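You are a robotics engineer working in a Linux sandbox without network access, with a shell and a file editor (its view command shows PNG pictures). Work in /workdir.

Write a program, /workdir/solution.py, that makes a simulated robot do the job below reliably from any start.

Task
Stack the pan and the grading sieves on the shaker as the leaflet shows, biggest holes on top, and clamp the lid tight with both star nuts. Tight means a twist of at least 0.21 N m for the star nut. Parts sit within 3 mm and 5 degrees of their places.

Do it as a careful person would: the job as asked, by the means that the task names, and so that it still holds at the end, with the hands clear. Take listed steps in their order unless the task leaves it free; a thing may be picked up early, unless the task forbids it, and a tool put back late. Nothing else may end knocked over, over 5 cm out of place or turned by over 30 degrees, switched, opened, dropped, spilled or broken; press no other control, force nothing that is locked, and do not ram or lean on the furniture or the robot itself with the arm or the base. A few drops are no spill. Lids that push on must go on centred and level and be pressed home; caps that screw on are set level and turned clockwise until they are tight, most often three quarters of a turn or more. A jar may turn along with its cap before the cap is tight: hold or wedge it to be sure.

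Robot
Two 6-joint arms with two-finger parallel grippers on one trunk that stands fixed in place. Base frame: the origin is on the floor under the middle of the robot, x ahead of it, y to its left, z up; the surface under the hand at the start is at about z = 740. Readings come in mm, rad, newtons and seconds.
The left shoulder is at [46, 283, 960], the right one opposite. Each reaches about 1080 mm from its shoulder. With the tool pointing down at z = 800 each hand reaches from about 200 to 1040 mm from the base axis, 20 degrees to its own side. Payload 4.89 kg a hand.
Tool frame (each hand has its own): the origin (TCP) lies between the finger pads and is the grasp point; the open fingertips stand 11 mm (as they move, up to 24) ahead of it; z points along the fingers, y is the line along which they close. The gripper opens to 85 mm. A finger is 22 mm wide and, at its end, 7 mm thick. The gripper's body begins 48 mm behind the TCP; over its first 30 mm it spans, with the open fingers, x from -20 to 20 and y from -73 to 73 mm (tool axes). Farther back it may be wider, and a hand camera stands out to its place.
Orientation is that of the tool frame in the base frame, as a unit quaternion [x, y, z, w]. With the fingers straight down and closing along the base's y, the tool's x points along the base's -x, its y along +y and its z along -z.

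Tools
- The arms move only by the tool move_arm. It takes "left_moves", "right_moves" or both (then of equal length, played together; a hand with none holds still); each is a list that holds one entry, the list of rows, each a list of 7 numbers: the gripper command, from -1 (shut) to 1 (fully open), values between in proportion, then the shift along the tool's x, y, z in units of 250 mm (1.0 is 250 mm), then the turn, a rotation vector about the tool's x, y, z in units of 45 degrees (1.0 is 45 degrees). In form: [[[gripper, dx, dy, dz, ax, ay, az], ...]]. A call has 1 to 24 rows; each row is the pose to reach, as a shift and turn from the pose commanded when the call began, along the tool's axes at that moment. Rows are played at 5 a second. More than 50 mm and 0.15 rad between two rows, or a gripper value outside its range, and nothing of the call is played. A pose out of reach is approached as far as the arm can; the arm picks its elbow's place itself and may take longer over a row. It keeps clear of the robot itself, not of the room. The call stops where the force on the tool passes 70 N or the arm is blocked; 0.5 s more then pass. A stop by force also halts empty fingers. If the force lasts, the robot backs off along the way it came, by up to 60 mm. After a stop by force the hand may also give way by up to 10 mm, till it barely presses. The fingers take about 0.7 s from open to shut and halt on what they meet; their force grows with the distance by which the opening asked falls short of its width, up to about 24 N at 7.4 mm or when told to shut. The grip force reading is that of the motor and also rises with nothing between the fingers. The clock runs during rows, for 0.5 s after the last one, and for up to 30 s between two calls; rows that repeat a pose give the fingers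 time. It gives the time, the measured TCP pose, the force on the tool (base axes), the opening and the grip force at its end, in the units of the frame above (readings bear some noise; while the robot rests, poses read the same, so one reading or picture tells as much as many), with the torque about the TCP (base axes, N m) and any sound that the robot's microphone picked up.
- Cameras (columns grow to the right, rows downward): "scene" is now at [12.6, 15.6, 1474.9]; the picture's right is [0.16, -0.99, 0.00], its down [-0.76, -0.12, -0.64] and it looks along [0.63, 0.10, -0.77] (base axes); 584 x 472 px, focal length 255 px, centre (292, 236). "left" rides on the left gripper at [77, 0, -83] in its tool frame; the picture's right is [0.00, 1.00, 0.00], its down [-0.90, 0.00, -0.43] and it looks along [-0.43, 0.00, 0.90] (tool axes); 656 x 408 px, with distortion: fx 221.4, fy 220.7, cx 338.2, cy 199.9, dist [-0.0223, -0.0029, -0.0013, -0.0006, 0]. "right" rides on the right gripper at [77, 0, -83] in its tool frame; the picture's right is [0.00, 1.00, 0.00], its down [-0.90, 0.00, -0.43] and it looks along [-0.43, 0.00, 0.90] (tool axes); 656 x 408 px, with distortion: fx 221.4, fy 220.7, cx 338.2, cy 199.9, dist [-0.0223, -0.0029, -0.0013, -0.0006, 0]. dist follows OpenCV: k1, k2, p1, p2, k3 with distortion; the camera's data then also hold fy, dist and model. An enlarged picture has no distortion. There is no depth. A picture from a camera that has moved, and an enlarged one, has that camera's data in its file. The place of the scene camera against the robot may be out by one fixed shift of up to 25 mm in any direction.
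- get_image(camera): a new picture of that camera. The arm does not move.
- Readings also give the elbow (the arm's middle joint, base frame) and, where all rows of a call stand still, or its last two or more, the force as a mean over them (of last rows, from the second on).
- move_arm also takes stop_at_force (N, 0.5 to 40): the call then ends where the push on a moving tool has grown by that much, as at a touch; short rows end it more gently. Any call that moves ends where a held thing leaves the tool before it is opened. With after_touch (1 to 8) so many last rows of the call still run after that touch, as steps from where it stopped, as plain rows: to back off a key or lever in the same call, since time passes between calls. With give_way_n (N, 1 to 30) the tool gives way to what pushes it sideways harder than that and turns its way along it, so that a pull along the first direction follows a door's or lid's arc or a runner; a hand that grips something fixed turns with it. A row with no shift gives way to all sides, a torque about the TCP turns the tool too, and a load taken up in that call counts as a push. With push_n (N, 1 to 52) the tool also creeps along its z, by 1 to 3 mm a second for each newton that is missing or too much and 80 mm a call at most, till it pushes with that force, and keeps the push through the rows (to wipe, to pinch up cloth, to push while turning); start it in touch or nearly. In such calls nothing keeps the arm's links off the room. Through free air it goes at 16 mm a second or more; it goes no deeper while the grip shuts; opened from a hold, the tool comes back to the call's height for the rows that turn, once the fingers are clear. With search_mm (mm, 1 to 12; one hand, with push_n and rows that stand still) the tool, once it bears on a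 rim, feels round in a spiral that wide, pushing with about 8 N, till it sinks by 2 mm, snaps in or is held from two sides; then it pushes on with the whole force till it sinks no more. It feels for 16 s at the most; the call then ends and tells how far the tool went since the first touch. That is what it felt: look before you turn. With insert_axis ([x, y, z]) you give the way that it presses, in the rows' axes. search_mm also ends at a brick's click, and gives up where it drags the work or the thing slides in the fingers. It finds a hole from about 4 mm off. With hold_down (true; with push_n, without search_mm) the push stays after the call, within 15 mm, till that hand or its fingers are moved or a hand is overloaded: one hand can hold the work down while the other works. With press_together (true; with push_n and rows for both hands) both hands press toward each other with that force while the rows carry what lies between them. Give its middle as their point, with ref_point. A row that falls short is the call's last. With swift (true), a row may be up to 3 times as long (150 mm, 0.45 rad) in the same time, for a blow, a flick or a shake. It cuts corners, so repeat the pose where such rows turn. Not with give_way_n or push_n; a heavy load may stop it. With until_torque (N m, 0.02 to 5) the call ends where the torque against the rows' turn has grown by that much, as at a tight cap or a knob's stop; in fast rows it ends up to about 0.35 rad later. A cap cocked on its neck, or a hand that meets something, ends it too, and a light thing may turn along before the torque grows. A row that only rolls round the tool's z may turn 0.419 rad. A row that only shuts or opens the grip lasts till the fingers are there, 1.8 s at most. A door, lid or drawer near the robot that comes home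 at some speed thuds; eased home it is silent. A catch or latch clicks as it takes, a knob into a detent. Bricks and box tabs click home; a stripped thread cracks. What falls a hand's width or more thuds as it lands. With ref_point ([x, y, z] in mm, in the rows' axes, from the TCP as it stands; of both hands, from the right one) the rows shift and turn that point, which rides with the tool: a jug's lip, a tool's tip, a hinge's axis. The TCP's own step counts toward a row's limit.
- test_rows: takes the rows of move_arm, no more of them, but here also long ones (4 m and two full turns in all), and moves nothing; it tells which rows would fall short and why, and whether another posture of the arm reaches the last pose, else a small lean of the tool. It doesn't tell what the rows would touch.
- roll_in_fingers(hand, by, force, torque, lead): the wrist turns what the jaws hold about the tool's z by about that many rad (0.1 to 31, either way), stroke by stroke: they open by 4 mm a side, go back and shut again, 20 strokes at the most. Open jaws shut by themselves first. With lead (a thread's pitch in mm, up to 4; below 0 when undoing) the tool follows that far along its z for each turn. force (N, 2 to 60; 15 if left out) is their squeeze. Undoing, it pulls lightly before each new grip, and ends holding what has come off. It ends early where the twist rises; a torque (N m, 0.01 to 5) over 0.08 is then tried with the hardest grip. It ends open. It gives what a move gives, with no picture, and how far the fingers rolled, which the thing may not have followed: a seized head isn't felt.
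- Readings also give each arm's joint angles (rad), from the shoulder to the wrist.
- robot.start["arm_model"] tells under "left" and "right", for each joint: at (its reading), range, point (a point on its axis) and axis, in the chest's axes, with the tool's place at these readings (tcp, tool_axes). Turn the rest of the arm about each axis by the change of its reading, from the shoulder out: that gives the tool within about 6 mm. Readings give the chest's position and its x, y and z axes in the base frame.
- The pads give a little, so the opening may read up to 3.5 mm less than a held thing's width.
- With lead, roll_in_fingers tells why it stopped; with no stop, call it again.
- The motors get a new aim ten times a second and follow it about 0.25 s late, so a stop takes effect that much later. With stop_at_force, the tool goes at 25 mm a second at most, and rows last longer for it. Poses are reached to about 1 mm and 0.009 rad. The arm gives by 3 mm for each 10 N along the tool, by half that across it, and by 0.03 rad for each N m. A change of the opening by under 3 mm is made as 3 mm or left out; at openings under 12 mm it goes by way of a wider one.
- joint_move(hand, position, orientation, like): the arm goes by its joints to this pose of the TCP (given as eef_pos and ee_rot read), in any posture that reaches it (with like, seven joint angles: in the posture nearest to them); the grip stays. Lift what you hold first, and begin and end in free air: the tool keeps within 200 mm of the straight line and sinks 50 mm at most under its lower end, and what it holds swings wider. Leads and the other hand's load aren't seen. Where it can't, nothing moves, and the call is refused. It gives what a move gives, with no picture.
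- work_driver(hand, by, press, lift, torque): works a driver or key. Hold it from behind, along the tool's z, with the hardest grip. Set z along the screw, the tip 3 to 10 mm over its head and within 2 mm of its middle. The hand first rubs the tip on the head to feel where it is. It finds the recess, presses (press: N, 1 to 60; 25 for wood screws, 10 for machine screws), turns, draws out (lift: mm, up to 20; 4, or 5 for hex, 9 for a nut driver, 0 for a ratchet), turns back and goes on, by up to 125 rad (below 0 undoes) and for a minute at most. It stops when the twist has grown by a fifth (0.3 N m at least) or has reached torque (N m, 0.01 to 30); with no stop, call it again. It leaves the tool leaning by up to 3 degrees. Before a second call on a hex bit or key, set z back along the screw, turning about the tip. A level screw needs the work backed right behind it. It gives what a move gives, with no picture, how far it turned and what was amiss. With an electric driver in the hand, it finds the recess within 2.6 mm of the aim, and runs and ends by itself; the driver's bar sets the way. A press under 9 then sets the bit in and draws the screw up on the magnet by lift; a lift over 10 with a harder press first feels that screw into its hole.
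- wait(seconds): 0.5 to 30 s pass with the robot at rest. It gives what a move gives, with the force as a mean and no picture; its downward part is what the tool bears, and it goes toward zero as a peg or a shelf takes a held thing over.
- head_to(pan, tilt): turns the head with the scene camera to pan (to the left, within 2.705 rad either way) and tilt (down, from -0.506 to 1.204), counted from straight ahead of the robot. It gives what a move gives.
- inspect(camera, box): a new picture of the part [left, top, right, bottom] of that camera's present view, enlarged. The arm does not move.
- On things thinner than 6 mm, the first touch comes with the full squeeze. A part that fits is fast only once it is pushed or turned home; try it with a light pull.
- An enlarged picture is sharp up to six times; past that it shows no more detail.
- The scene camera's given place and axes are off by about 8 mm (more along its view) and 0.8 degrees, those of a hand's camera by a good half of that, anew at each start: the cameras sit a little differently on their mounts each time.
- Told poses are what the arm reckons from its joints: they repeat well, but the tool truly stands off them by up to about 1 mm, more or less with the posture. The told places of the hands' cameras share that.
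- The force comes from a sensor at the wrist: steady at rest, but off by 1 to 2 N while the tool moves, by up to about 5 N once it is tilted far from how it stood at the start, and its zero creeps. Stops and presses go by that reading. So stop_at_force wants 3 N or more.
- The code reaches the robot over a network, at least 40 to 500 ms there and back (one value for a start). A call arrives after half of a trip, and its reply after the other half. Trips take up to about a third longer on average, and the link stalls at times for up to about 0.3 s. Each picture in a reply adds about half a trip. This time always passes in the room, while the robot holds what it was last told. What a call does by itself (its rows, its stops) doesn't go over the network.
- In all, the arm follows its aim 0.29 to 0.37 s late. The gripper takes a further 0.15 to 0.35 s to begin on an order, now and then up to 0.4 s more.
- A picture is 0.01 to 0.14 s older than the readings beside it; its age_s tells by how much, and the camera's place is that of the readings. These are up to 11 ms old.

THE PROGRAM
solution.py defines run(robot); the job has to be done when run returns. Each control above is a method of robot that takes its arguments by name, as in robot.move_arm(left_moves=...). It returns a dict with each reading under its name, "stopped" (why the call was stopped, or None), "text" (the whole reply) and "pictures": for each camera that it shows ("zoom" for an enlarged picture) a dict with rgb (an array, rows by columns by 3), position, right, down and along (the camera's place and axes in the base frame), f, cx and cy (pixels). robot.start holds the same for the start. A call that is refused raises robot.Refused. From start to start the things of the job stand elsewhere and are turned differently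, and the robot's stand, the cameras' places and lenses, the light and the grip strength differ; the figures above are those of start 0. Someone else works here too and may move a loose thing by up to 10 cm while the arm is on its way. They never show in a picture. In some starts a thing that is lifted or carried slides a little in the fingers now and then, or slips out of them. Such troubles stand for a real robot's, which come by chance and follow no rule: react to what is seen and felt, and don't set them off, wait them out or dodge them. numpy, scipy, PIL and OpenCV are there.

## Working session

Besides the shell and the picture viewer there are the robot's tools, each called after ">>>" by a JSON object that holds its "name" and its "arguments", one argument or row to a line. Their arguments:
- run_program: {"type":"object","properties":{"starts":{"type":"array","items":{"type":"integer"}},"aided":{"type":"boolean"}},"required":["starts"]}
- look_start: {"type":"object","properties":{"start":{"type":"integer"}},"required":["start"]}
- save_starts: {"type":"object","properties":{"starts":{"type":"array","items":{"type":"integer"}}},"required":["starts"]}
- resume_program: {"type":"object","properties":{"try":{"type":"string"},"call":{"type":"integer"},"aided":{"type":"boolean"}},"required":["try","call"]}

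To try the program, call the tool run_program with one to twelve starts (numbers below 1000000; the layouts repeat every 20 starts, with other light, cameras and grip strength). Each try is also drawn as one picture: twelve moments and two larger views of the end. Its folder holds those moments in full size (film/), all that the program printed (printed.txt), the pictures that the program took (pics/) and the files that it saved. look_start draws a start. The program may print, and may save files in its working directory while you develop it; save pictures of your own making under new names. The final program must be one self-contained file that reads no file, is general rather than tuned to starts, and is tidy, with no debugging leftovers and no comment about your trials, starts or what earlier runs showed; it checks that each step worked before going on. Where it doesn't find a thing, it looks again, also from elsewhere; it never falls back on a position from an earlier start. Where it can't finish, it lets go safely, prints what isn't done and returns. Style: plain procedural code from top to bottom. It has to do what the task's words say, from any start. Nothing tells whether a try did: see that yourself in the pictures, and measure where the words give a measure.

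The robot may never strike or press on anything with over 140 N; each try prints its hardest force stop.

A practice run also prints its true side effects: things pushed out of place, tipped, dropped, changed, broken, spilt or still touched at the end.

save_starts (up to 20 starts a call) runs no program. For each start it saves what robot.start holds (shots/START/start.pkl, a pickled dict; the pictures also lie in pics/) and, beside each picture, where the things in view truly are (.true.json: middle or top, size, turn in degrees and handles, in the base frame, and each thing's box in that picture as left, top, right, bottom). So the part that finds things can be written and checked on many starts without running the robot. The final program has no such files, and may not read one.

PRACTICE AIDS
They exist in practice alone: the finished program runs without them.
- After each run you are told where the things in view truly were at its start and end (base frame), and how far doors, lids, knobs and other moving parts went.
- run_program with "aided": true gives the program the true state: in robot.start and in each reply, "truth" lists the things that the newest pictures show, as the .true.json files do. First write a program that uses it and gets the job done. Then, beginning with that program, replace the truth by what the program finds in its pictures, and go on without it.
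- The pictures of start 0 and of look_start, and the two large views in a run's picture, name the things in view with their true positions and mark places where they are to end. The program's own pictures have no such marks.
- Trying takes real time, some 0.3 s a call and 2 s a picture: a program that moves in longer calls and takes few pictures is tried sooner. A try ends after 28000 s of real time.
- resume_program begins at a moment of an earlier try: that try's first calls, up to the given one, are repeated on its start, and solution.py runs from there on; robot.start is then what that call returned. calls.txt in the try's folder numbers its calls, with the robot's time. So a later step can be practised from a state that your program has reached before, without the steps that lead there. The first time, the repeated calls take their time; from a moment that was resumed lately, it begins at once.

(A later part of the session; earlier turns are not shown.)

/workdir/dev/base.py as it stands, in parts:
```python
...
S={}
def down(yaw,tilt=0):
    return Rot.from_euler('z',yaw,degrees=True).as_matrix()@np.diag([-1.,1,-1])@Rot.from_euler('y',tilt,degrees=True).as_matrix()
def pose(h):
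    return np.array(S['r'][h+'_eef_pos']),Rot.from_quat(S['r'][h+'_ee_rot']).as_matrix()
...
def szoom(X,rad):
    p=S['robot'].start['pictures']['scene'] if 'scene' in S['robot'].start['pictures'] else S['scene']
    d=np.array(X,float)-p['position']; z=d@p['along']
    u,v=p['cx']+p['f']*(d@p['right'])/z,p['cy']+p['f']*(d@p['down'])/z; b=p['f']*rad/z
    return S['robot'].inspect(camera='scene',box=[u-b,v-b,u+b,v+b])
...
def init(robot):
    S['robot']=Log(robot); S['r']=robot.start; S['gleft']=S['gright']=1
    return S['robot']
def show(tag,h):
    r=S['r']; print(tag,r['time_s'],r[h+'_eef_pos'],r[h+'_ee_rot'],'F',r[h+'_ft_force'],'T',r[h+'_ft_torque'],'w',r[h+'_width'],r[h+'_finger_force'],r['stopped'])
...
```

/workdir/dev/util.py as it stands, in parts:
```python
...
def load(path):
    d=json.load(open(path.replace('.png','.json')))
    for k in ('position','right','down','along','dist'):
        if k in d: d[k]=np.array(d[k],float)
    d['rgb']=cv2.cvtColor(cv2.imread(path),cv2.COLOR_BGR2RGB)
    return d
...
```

```bash
cd /workdir && cat dev/base.py dev/util.py dev/t1.py dev/shk.py && nproc && free -g
```

```text
import numpy as np, json
from scipy.spatial.transform import Rotation as Rot

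class Log:
    def __init__(s, robot):
        s.r=robot; s.start=robot.start; s.Refused=robot.Refused; s.n=0; s.f=open('log.jsonl','w'); s.put('start',{},robot.start)
    def put(s,name,kw,r):
        d={k:v for k,v in r.items() if k not in ('pictures',)}
        s.f.write(json.dumps(dict(n=s.n,name=name,kw=kw,r=d),default=lambda o:o.tolist() if hasattr(o,'tolist') else str(o))+'\n'); s.f.flush()
    def __getattr__(s,name):
        def call(**kw):
            r=getattr(s.r,name)(**kw); s.n+=1; s.put(name,kw,r); return r
        return call

S={}
def down(yaw,tilt=0):
    return Rot.from_euler('z',yaw,degrees=True).as_matrix()@np.diag([-1.,1,-1])@Rot.from_euler('y',tilt,degrees=True).as_matrix()
def pose(h):
    return np.array(S['r'][h+'_eef_pos']),Rot.from_quat(S['r'][h+'_ee_rot']).as_matrix()
def goto(h,p,R=None,g=None,step=45,**kw):
    if g is not None: S['g'+h]=g
    g=S['g'+h]
    while True:
        p0,R0=pose(h)
        if R is None: R=R0
        d=R0.T@(np.array(p,float)-p0); w=Rot.from_matrix(R0.T@R).as_rotvec()
        n=max(1,int(np.ceil(max(np.linalg.norm(d)/step,np.linalg.norm(w)/0.14))))
        ts=list(np.arange(1,n+1)/n)[:22]
        ts+= [ts[-1]]*2
        rows=[[g,*(d*t/250),*(w*t/(np.pi/4))] for t in ts]
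        S['r']=S['robot'].move_arm(**{h+'_moves':[rows]},**kw)
        if S['r']['stopped']: print('STOPPED',S['r']['stopped']); break
        if n<=22: break
    return S['r']
def grip(h,g):
    S['g'+h]=g
    S['r']=S['robot'].move_arm(**{h+'_moves':[[[g,0,0,0,0,0,0]]*3]})
    return S['r']
CP=np.array([77,0,-83.]); CR=np.array([[0,1,0],[-.9028,0,-.43],[-.43,0,.9028]]).T
def zoom(h,X,rad):
    p,R=pose(h); c=(R@CR).T@(np.array(X,float)-p-R@CP)
    x,y=c[:2]/c[2]; r2=x*x+y*y
    u,v=338.2+221.4*x,199.9+220.7*y; b=max(34,221*rad/c[2]*np.sqrt(1+r2))
    try:
        return S['robot'].inspect(camera=h,box=[float(max(0,u-b)),float(max(0,v-b)),float(min(656,u+b)),float(min(408,v+b))])
    except S['robot'].Refused as e: print('refused',e)
def szoom(X,rad):
    p=S['robot'].start['pictures']['scene'] if 'scene' in S['robot'].start['pictures'] else S['scene']
    d=np.array(X,float)-p['position']; z=d@p['along']
    u,v=p['cx']+p['f']*(d@p['right'])/z,p['cy']+p['f']*(d@p['down'])/z; b=p['f']*rad/z
    return S['robot'].inspect(camera='scene',box=[u-b,v-b,u+b,v+b])
def view(h,X,dist,yaw,tilt=0,ang=20):
    R=down(yaw,tilt); a=np.radians(ang)
    p=np.array(X,float)-R@(CP+dist*np.array([-np.sin(a),0,np.cos(a)]))
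    goto(h,p,R)
def init(robot):
    S['robot']=Log(robot); S['r']=robot.start; S['gleft']=S['gright']=1
    return S['robot']
def show(tag,h):
    r=S['r']; print(tag,r['time_s'],r[h+'_eef_pos'],r[h+'_ee_rot'],'F',r[h+'_ft_force'],'T',r[h+'_ft_torque'],'w',r[h+'_width'],r[h+'_finger_force'],r['stopped'])
def w2g(w): return w/42.5-1
def yaw_now(h):
    p,R=pose(h); q=S['r'][h+'_joint angles']; hd=np.degrees(q[0])*(-1 if h=='left' else 1)
    y=np.degrees(np.arctan2(-R[0,1],R[1,1])); return hd+(y-hd+180)%360-180
def go(h,p,yaw=None,w=None,**kw):
    g=None if w is None else w2g(w)
    if yaw is None: yaw=S['yaw'+h]
    S['yaw'+h]=yaw
    y0=yaw_now(h)
    if abs(yaw-y0)>150: goto(h,(pose(h)[0]+p)/2,down((yaw+y0)/2),g)
    r=goto(h,p,down(yaw),g,**kw)
    if 'out of reach' in r['text']: print('REACH',p)
    return r
def shift(h,d,n=1,**kw):
    p,R=pose(h); d=R.T@np.array(d,float)
    S['r']=S['robot'].move_arm(**{h+'_moves':[[[S['g'+h],*(d*(k+1)/n/250),0,0,0] for k in range(n)]]},**kw); return S['r']
def extra(r): return [l for l in r['text'].split('\n') if not l.startswith(('left_','right_','chest','head','time'))]
import numpy as np, json, cv2, pickle
def load(path):
    d=json.load(open(path.replace('.png','.json')))
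    for k in ('position','right','down','along','dist'):
        if k in d: d[k]=np.array(d[k],float)
    d['rgb']=cv2.cvtColor(cv2.imread(path),cv2.COLOR_BGR2RGB)
    return d
def ray(p,u,v):
    x=(u-p['cx'])/p['f']; y=(v-p['cy'])/p.get('fy',p['f'])
    return p['right']*x+p['down']*y+p['along']
def onz(p,u,v,z):
    r=ray(p,u,v); return p['position']+r*(z-p['position'][2])/r[2]
import glob, os
from scipy.spatial.transform import Rotation as Rot
def loadrun(run):
    d=glob.glob(f'/workdir/runs/{run}*')[0]
    log=[json.loads(l) for l in open(d+'/log.jsonl')]
    fs=[f for f in sorted(glob.glob(d+'/pics/*.png')) if not os.path.basename(f).startswith('000')]
    out=[]; last=None; k=0
    for e in log:
        if 'left_eef_pos' in e['r']: last=e['r']
        if e['name'] in('inspect','get_image'):
            p=load(fs[k]); p['file']=os.path.basename(fs[k])[:3]; k+=1; p['cam']=e['kw']['camera']; p['r']=last; p['kw']=e['kw']; p['truth']=e['r'].get('truth'); out.append(p)
    return out,log
import sys,time; sys.path.insert(0,'/workdir/dev')
from util import *
np.set_printoptions(suppress=True,linewidth=200,precision=2)
for f in ('10_head','20_geom','30_vision'): exec(open(f'/workdir/src/{f}.py').read())
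M=pickle.load(open('/workdir/dev/m0.pkl','rb'))
BI={'left':np.array([-.3,.55,.3]),'right':np.array([-.4,-1.85,.5])}
NOM=pose([77,0,-83],Rot.from_matrix(np.array([[0,1,0],[-.9028,0,-.43],[-.43,0,.9028]]).T).as_rotvec())
def V(p):
    h=p['cam']; told=pose(-BI[h])@told_camera(p); v=make_view(p,told@pose(M[h][:3],M[h][3:6]/1000))
    v['tool']=told@np.linalg.inv(NOM); v['width']=p['r'][h+'_width']; return v
def overlay(v,name,F):
    im=v['rgb'][...,::-1].copy(); o=unhidden(v,outline_of(name,relative(F,v['camera'])[:3,3]),F)
    for u in drawn(v,o,F)[0]: cv2.circle(im,tuple((u*16).astype(int).tolist()),12,(255,0,255),-1,cv2.LINE_AA,4)
    return im
if __name__=='__main__':
    P,_=loadrun('005'); D={p['file']:p for p in P}; ims=[]
    FL=pose(turn=(0,np.pi,0))
    for name,sg,ids in (('pan',-1,('008','010','015','025')),('blue',-1,('035','038','043','052')),('green',-1,('063','065','070','079')),('yellow',1,('089','092','097','102')),('black',1,('138','140','144')),('lid',0,('163','178')),('nut',0,('203','218'))):
        for i in ids:
            v=V(D[i]); G=pose((0,50*sg,{'lid':35,'nut':27}.get(name,36)))@FL; t=time.time()
            sp=[3,.5,4,.03,.12,.03] if sg else [3,.5,3,.03,.1,.05 if name=='lid' else .4]
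            F,q=fit_part(v,name,v['tool']@G,sp,v['tool']@pose((0,0,15)))
            Rr=relative(v['tool'],F); tr=min(D[i]['truth'],key=lambda t:np.linalg.norm(np.array(t['centre'])-F[:3,3]-[0,0,15]))
            print(name,i,'q %.2f'%q,'inhand',Rr[:3,3],np.degrees(Rr[:2,2]),'base',F[:3,3],tr['centre'][:2],tr['foot_top_z'],tr['tilt'],'%.1fs'%(time.time()-t))
            if i in('015','070','097','144','178','218'): ims.append(overlay(v,name,F)[:408])
    cv2.imwrite('/tmp/a.png',np.vstack([np.hstack(ims[k:k+2]) for k in (0,2,4)]))
from ba import *
def projd(p,X):
    d=X-p['position']; z=d@p['along']; x=d@p['right']/z; y=d@p['down']/z
    if 'dist' in p:
        k1,k2,p1,p2,k3=p['dist']; r=x*x+y*y; k=1+k1*r+k2*r*r
        x,y=x*k+2*p1*x*y+p2*(r+2*x*x),y*k+p1*(r+2*y*y)+2*p2*x*y
    return np.stack([x*p['f']+p['cx']-.5,y*p.get('fy',p['f'])+p['cy']-.5],-1)
ims=[]
for s in range(20):
    d=pickle.load(open(f'/workdir/shots/{s}/start.pkl','rb'))
    xs=np.arange(1250,200,-3.); ys=np.arange(750,-650,-3.)
    G=np.stack(np.broadcast_arrays(xs[:,None],ys[None],788.),-1)
    out=[]
    for c in ('scene','left','right'):
        p=d['pictures'][c]; uv=projd(p,G).astype(np.float32)
        im=cv2.remap(p['rgb'],uv,None,cv2.INTER_LINEAR)
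        if c=='scene': ims.append(im)
        g=im.min(2).astype(np.float32)
        r=np.hypot(*np.mgrid[-22:23,-22:23])*3
        T=np.where((r>48)&(r<57),0,1).astype(np.float32); m=(r<66); T=(T-T[m].mean())*m
        sc=cv2.filter2D(g,-1,T/np.abs(T).sum()*2)
        i,j=np.unravel_index(sc.argmax(),sc.shape); out.append((int(xs[i]),int(ys[j]),int(sc.max())))
    x,y=np.median(np.array(out)[:,:2],0)
    print(s,out,'L',int(np.hypot(x-60,y-420)),'R',int(np.hypot(x-60,y+420)),'left post',int(np.hypot(x-60,y+70-420)),int(np.hypot(x-60,y+70+420)),'right post',int(np.hypot(x-60,y-70-420)),int(np.hypot(x-60,y-70+420)))
M=np.vstack([np.hstack(ims[k:k+4]) for k in range(0,20,4)])
cv2.imwrite('/tmp/a.png',cv2.resize(M[...,::-1],None,fx=.85,fy=.85,interpolation=cv2.INTER_AREA))
2
               total        used        free      shared  buff/cache   available
Mem:               3           0           3           0           0           3
Swap:              0           0           0
```

```bash
cd /workdir && cat dev/ba.py dev/ba2.py dev/ls.py && cat solution.py | tail -80 && python3 -c "
import pickle,json
d=pickle.load(open('shots/0/start.pkl','rb'))
print([k for k in d]); print(json.dumps(d['arm_model'],default=lambda o:o.tolist()))
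print({k:v for k,v in d['pictures']['left'].items() if k!='rgb'})
" && cat shots/0/pics/000_scene.true.json | head -c 1500
```

```text
import sys; sys.path.insert(0,'/workdir/dev')
from util import *
from scipy.optimize import least_squares
from scipy import ndimage as ndi
np.set_printoptions(suppress=True,linewidth=200,precision=3)
def cam(p,m):
    C=np.array([p['right'],p['down'],p['along']]).T; C=Rot.from_matrix(C).as_matrix()
    return p['position']+C@m[:3], C@Rot.from_rotvec(m[3:]/1000).as_matrix()
def proj(p,m,X):
    o,C=cam(p,m); c=(X-o)@C
    return c[...,:2]/c[...,2:]*p['f']+[p['cx']-.5,p['cy']-.5]
def circ(c,r,a): return np.stack([c[0]+r*np.cos(a),c[1]+r*np.sin(a),c[2]+0*a],-1)
def ringedges(p):
    g=cv2.cvtColor(p['rgb'],cv2.COLOR_RGB2GRAY).astype(np.float32)
    c=proj(p,np.zeros(6),np.array([660,95,780.])); a=np.linspace(0,2*np.pi,180,endpoint=False)
    rr=np.arange(80,180,.25)
    U=c[0]+np.cos(a)[:,None]*rr; V=c[1]+np.sin(a)[:,None]*rr
    pr=ndi.map_coordinates(g,[V,U],order=1); d=ndi.gaussian_filter1d(pr,4,axis=1,order=1)
    i=d.argmin(1); o=d.argmax(1); k=np.arange(180)
    return np.stack([U[k,i],V[k,i]],1),np.stack([U[k,o],V[k,o]],1)
def back(p,m,uv,z):
    o,C=cam(p,m); d=np.c_[(uv-[p['cx']-.5,p['cy']-.5])/p['f'],np.ones(len(uv))]@C.T
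    return o+d*((z-o[2])/d[:,2:])
def rres(p,m,E,c,Ri,Ro,h):
    f=lambda uv,z: np.linalg.norm(back(p,m,uv,z)[:,:2]-c[:2],axis=1)
    return np.r_[np.maximum(f(E[0],c[2]),f(E[0],c[2]-h))-Ri, np.minimum(f(E[1],c[2]),f(E[1],c[2]-h))-Ro]
if __name__=='__main__':
    P,log=loadrun('003'); D={p['file']:p for p in P}
    for hand,ids in (('left',('008','014','019','026')),('right',('049','054','060','067'))):
        E=[ringedges(D[i]) for i in ids]
        def res(x):
            return np.concatenate([rres(D[i],x[:6],e,x[6:9],*x[9:12]) for i,e in zip(ids,E)]+[x[:3]/30,x[3:6]/100])
        s=least_squares(res,np.r_[np.zeros(6),660,95,780,48,56,3],loss='soft_l1',f_scale=.2)
        print(hand,s.x,np.std(s.fun))
        x=s.x
        for i,e in zip(ids,E):
            s=least_squares(lambda c:rres(D[i],x[:6],e,c,*x[9:12]),x[6:9],loss='soft_l1',f_scale=.2); print(i,s.x-x[6:9],np.std(s.fun))
from ba import *
def ringedges2(p,m,c,Ri=48,Ro=56):
    g=cv2.cvtColor(p['rgb'],cv2.COLOR_RGB2GRAY).astype(np.float32)
    a=np.linspace(0,2*np.pi,180,endpoint=False)
    best=None
    for dx in range(-12,13,2):
        for dy in range(-12,13,2):
            uv=proj(p,m,circ(c+[dx,dy,0],52.5,a)); s=ndi.map_coordinates(g,uv.T[::-1],order=1,cval=128).mean()
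            if best is None or s<best[0]: best=(s,c+[dx,dy,0])
    c=best[1]; rr=np.arange(43,62,.05)
    uv=np.stack([proj(p,m,circ(c,r,a)) for r in rr],1)
    pr=ndi.map_coordinates(g,[uv[...,1],uv[...,0]],order=1); d=ndi.gaussian_filter1d(pr,8,axis=1,order=1)
    i=d.argmin(1); o=d.argmax(1); k=np.arange(180); ok=(pr[:,0]>110)&(pr[:,-1]>110)&(pr.min(1)<100)
    return uv[k,i][ok],uv[k,o][ok]
P,log=loadrun('004')
C=np.array([660,93,780.])
V={h:[p for p in P if p['cam']==h and int(p['file'])<70 and abs(proj(p,np.zeros(6),C)-[328,206]).max()<40] for h in('left','right')}
E={h:[ringedges2(p,np.zeros(6),C) for p in V[h]] for h in V}
M={}
for h in V:
    print(h,[p['file'] for p in V[h]],[len(e[0]) for e in E[h]])
    def res(x):
        return np.concatenate([rres(p,x[:6],e,x[6:9],*x[9:12])*52/x[9] for p,e in zip(V[h],E[h])]+[x[:3]/30,x[3:6]/100])
    s=least_squares(res,np.r_[np.zeros(6),660,93,780,48,56,3],loss='soft_l1',f_scale=.2)
    print(h,s.x,np.std(s.fun)); x=s.x; M[h]=x
    for p,e in zip(V[h],E[h]):
        s=least_squares(lambda c:rres(p,x[:6],e,c,*x[9:12]),x[6:9],loss='soft_l1',f_scale=.2); print(p['file'],s.x-x[6:9],np.std(s.fun))
pickle.dump(M,open('/workdir/dev/m0.pkl','wb'))
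print([e['r']['text'][-400:] for e in log if e['name']=='move_arm' and 44<e['r']['time_s']<46])
print([e['r']['text'][-400:] for e in log if e['name']=='move_arm' and 62<e['r']['time_s']<64])
print([t for p in P[-12:] for t in p['truth'] if t['name'] in('leaflet','lot tin')][:4])
import sys; sys.path.insert(0,'/workdir/dev')
from util import *
P,log=loadrun(sys.argv[1]); print([(p['file'],p['cam'][0],p['r']['time_s']) for p in P])
def pose(h):
    return np.array(S['r'][h+'_eef_pos']),Rot.from_quat(S['r'][h+'_ee_rot']).as_matrix()
def goto(h,p,R=None,g=None,step=45,**kw):
    if g is not None: S['g'+h]=g
    g=S['g'+h]
    while True:
        p0,R0=pose(h)
        if R is None: R=R0
        d=R0.T@(np.array(p,float)-p0); w=Rot.from_matrix(R0.T@R).as_rotvec()
        n=max(1,int(np.ceil(max(np.linalg.norm(d)/step,np.linalg.norm(w)/0.14))))
        ts=list(np.arange(1,n+1)/n)[:22]
        ts+= [ts[-1]]*2
        rows=[[g,*(d*t/250),*(w*t/(np.pi/4))] for t in ts]
        S['r']=S['robot'].move_arm(**{h+'_moves':[rows]},**kw)
        if S['r']['stopped']: print('STOPPED',S['r']['stopped']); break
        if n<=22: break
    return S['r']
def grip(h,g):
    S['g'+h]=g
    S['r']=S['robot'].move_arm(**{h+'_moves':[[[g,0,0,0,0,0,0]]*3]})
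    return S['r']
CP=np.array([77,0,-83.]); CR=np.array([[0,1,0],[-.9028,0,-.43],[-.43,0,.9028]]).T
def zoom(h,X,rad):
    p,R=pose(h); c=(R@CR).T@(np.array(X,float)-p-R@CP)
    x,y=c[:2]/c[2]; r2=x*x+y*y
    u,v=338.2+221.4*x,199.9+220.7*y; b=max(34,221*rad/c[2]*np.sqrt(1+r2))
    try:
        return S['robot'].inspect(camera=h,box=[float(max(0,u-b)),float(max(0,v-b)),float(min(656,u+b)),float(min(408,v+b))])
    except S['robot'].Refused as e: print('refused',e)
def szoom(X,rad):
    p=S['robot'].start['pictures']['scene'] if 'scene' in S['robot'].start['pictures'] else S['scene']
    d=np.array(X,float)-p['position']; z=d@p['along']
    u,v=p['cx']+p['f']*(d@p['right'])/z,p['cy']+p['f']*(d@p['down'])/z; b=p['f']*rad/z
    return S['robot'].inspect(camera='scene',box=[u-b,v-b,u+b,v+b])
def view(h,X,dist,yaw,tilt=0,ang=20):
    R=down(yaw,tilt); a=np.radians(ang)
    p=np.array(X,float)-R@(CP+dist*np.array([-np.sin(a),0,np.cos(a)]))
    goto(h,p,R)
def init(robot):
    S['robot']=Log(robot); S['r']=robot.start; S['gleft']=S['gright']=1
    return S['robot']
def show(tag,h):
    r=S['r']; print(tag,r['time_s'],r[h+'_eef_pos'],r[h+'_ee_rot'],'F',r[h+'_ft_force'],'T',r[h+'_ft_torque'],'w',r[h+'_width'],r[h+'_finger_force'],r['stopped'])
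def w2g(w): return w/42.5-1
def yaw_now(h):
    p,R=pose(h); q=S['r'][h+'_joint angles']; hd=np.degrees(q[0])*(-1 if h=='left' else 1)
    y=np.degrees(np.arctan2(-R[0,1],R[1,1])); return hd+(y-hd+180)%360-180
def go(h,p,yaw=None,w=None,**kw):
    g=None if w is None else w2g(w)
    if yaw is None: yaw=S['yaw'+h]
    S['yaw'+h]=yaw
    y0=yaw_now(h)
    if abs(yaw-y0)>150: goto(h,(pose(h)[0]+p)/2,down((yaw+y0)/2),g)
    r=goto(h,p,down(yaw),g,**kw)
    if 'out of reach' in r['text']: print('REACH',p)
    return r
def shift(h,d,n=1,**kw):
    p,R=pose(h); d=R.T@np.array(d,float)
    S['r']=S['robot'].move_arm(**{h+'_moves':[[[S['g'+h],*(d*(k+1)/n/250),0,0,0] for k in range(n)]]},**kw); return S['r']
def extra(r): return [l for l in r['text'].split('\n') if not l.startswith(('left_','right_','chest','head','time'))]
def tr(robot,h='right'):
    r=robot.get_image(camera=h); print([(t['centre'][2],t['yaw'],t['tilt'],t['foot_top_z']) for t in r['truth'] if t['centre'][2]>950])
def turn(robot,h,a,dz,step=.41,hold=0,**kw):
    n=int(np.ceil(abs(a)/step)); rows=[[S['g'+h],0,0,dz*(k+1)/n/250,0,0,a*(k+1)/n/(np.pi/4)] for k in range(n)]
    r=S['r']=robot.move_arm(**{h+'_moves':[rows+[rows[-1]]*hold]},**kw); print('turn %.2f'%a,r['time_s'],r[h+'_eef_pos'][2],r[h+'_joint angles'][6],r[h+'_ft_force'],r[h+'_ft_torque'][2],r[h+'_width'],(r['stopped'] or '')[:70]); return r
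def run(robot):
    robot=init(robot); S['gright']=S['gleft']=w2g(42); park={'left':[560,420,1050],'right':[560,-300,1050]}
    def creep(h,lim):
        q=S['r'][h+'_joint angles'][6]; k=0
        grip(h,-1)
        for i in range(40):
            r=turn(robot,h,0.26,0.05,hold=2); k+=1
            if r[h+'_ft_torque'][2]>lim: break
            if k==20: grip(h,w2g(42)); turn(robot,h,-5.236,0); grip(h,-1); k=0
        print(extra(r)); tr(robot,h)
        grip(h,w2g(42)); p,R=pose(h); goto(h,p+[0,0,50]); tr(robot,h); zoom(h,[670,90,985],85); go(h,park[h],90)
    h='left'; grip(h,-1); turn(robot,h,5.236,1.04);grip(h,w2g(42)); turn(robot,h,-5.236,0); creep(h,0.1)
    h='right'; c=[670,20]; go(h,[*c,1050],180); go(h,[*c,1025]); go(h,[*c,997],stop_at_force=5)
    grip(h,-1); turn(robot,h,5.236,1.04);grip(h,w2g(42)); turn(robot,h,-5.236,0); creep(h,0.32)
    h='left'; c=[670,160]; go(h,[*c,1050],140); go(h,[*c,1025]); go(h,[*c,996],stop_at_force=5); creep(h,0.6)
['stopped', 'text', 'time_s', 'left_eef_pos', 'left_ee_rot', 'left_ft_force', 'left_ft_torque', 'left_width', 'left_finger_force', 'left_joint angles', 'left_elbow', 'right_eef_pos', 'right_ee_rot', 'right_ft_force', 'right_ft_torque', 'right_width', 'right_finger_force', 'right_joint angles', 'right_elbow', 'chest position', 'chest axes', 'head pan, tilt', 'pictures', 'arm_model']
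{"left": {"at": [0.10175, -0.06772, 0.0, 1.55579, 1.49103, 1.56975, 0.10088], "range": [[-2.96706, 2.96706], [-1.65806, 1.95477], [0.0, 0.0], [0.03491, 2.86234], [-1.15192, 4.76475], [-2.96706, 2.96706], [-3.05433, 3.05433]], "point": [[60.0, 420.0, 0.0], [46.0, 282.7, 0.0], [46.0, 282.7, 0.0], [30.7, 416.0, 424.0], [419.3, 376.2, 456.4], [406.4, 249.9, 456.4], [506.1, 239.6, 356.7]], "axis": [[0.0, 0.0, -1.0], [0.1017, 0.9948, 0.0], [0.0, 0.0, 0.0], [0.1017, 0.9948, 0.0], [-0.1017, -0.9948, 0.0], [0.9948, -0.1017, 0.0028], [-0.0027, 0.0013, 1.0]], "slides": [false, false, false, false, false, false, false], "tcp": [506.5, 239.4, 214.6], "tool_axes": [[-1.0, 0.001, -0.0027], [0.001, 1.0, -0.0013], [0.0027, -0.0013, -1.0]]}, "right": {"at": [-0.03176, 0.07365, 0.0, 1.44025, 1.51355, 1.57097, -0.03124], "range": [[-2.96706, 2.96706], [-1.65806, 1.95477], [0.0, 0.0], [0.03491, 2.86234], [-1.15192, 4.76475], [-2.96706, 2.96706], [-3.05433, 3.05433]], "point": [[60.0, -420.0, 0.0], [64.4, -282.1, 0.0], [64.4, -282.1, 0.0], [91.5, -414.0, 423.8], [482.7, -426.4, 446.1], [486.7, -299.5, 446.1], [586.6, -302.7, 346.1]], "axis": [[0.0, 0.0, 1.0], [0.0318, 0.9995, 0.0], [0.0, 0.0, 0.0], [0.0318, 0.9995, 0.0], [-0.0318, -0.9995, 0.0], [-0.9995, 0.0318, 0.0004], [-0.0004, -0.0002, -1.0]], "slides": [false, false, false, false, false, false, false], "tcp": [586.6, -302.7, 204.1], "tool_axes": [[-1.0, 0.0005, 0.0004], [0.0005, 1.0, -0.0002], [-0.0004, -0.0002, -1.0]]}}
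{'position': array([ 429.2,  240. , 1257.6]), 'right': array([ 2.5e-03,  1.0e+00, -2.0e-04]), 'down': array([ 0.9016, -0.0022,  0.4326]), 'along': array([ 0.4326, -0.0011, -0.9016]), 'f': 221.4, 'cx': 338.2, 'cy': 199.9, 'fy': 220.7, 'dist': array([-0.0223, -0.0029, -0.0013, -0.0006,  0.    ]), 'model': 'radial', 'age_s': 0.03}
{"time_s": 0.0, "things": [{"name": "catch pan", "centre": [524.0, -284.0, 757.0], "size": [103.0, 103.0, 34.0], "yaw": 66.0, "tilt": 0, "foot_top_z": [740.0, 774.0], "box": [385, 256, 420, 287]}, {"name": "grading sieve", "centre": [818.0, 119.0, 757.0], "size": [103.0, 103.0, 34.0], "yaw": 83.0, "tilt": 0, "foot_top_z": [740.0, 774.0], "box": [284, 190, 308, 210]}, {"name": "grading sieve", "centre": [563.0, -63.0, 757.0], "size": [103.0, 103.0, 34.0], "yaw": 108.0, "tilt": 0, "foot_top_z": [740.0, 774.0], "box": [321, 240, 352, 268]}, {"name": "grading sieve", "centre": [378.0, 386.0, 757.0], "size": [103.0, 103.0, 34.0], "yaw": 173.0, "tilt": 0, "foot_top_z": [740.0, 774.0], "box": [176, 266, 212, 299]}, {"name": "grading sieve", "centre": [732.0, -218.0, 757.0], "size": [103.0, 103.0, 34.0], "yaw": 21.0, "tilt": 0, "foot_top_z": [740.0, 774.0], "box": [364, 212, 393, 237]}, {"name": "grading sieve", "centre": [506.0, 179.0, 757.0], "size": [103.0, 103.0, 34.0], "yaw": 75.0, "tilt": 0, "foot_top_z": [740.0, 774.0], "box": [250, 244, 281, 273]}, {"name": "clamp lid", "centre": [723.0, 331.0, 760.0], "size": [170.0, 104.0, 41.0], "yaw": -17.0, "tilt": 0, "foot_top_z": [740.0, 781.0], "box": [226, 197, 255, 227]}, {"name": "star nut", "centre": [809.0, -45.0, 750.0], "size": [31.0, 31.0, 20.0], "yaw": -9.0, "tilt": 0, "foot_top_z": [740.0, 760.0], "box": [331, 204, 338, 211]}, {"name": "star nut", "centre": [827.0, 9.0, 750.0], "size": [31.0, 31.0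, 20.0], "yaw": -97.0, "tilt
```

View /workdir/start0/pics/000_scene.png

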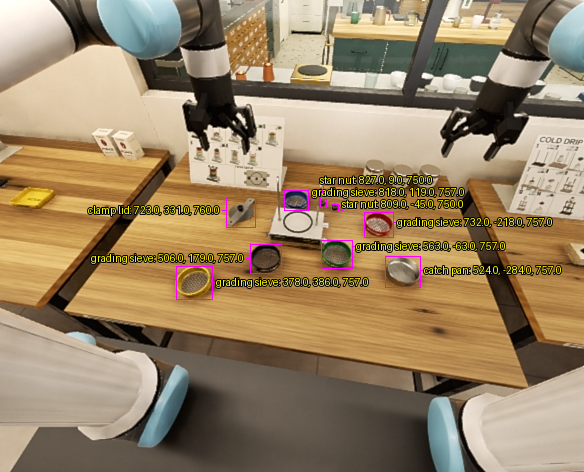

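```bash
cd /workdir && cat dev/base.py > solution.py && cat >> solution.py <<'EOF'
def run(robot):
    robot=init(robot)
    T=robot.start['truth']
    print([(t['name'],t['centre']) for t in T if t['name'] not in('grading sieve',)])
    rows={}
    for h,s in(('left',1),('right',-1)):
        p,R=pose(h); d=R.T@(np.array([400,s*450,1200.])-p); w=Rot.from_matrix(R.T@down(-s*25)).as_rotvec()
        rows[h+'_moves']=[[[1,*(d*t/250),*(w*t/(np.pi/4))] for t in list(np.arange(1,13)/12)+[1]]]
    S['r']=robot.move_arm(**rows); show('park','left'); show('park','right')
    r=robot.get_image(camera='scene'); p=r['pictures']['scene']
    import cv2
    xs=np.arange(1250,200,-3.); ys=np.arange(750,-650,-3.)
    G=np.stack(np.broadcast_arrays(xs[:,None],ys[None],788.),-1)-p['position']
    uv=np.stack([G@p['right'],G@p['down']],-1)/(G@p['along'])[...,None]*p['f']+[p['cx']-.5,p['cy']-.5]
    g=cv2.remap(p['rgb'],uv.astype(np.float32),None,cv2.INTER_LINEAR).min(2).astype(np.float32)
    rr=np.hypot(*np.mgrid[-22:23,-22:23])*3
    K=np.where((rr>48)&(rr<57),0,1).astype(np.float32); m=(rr<66); K=(K-K[m].mean())*m
    sc=cv2.filter2D(g,-1,K); i,j=np.unravel_index(sc.argmax(),sc.shape); c=np.array([xs[i],ys[j],760.])
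    szoom(c+[260,318,120],230)
    szoom(c+[-80,250,0],330); szoom(c+[-80,-250,0],330)
    robot.get_image(camera='left'); robot.get_image(camera='right')
EOF
```

```text
(no output)
```

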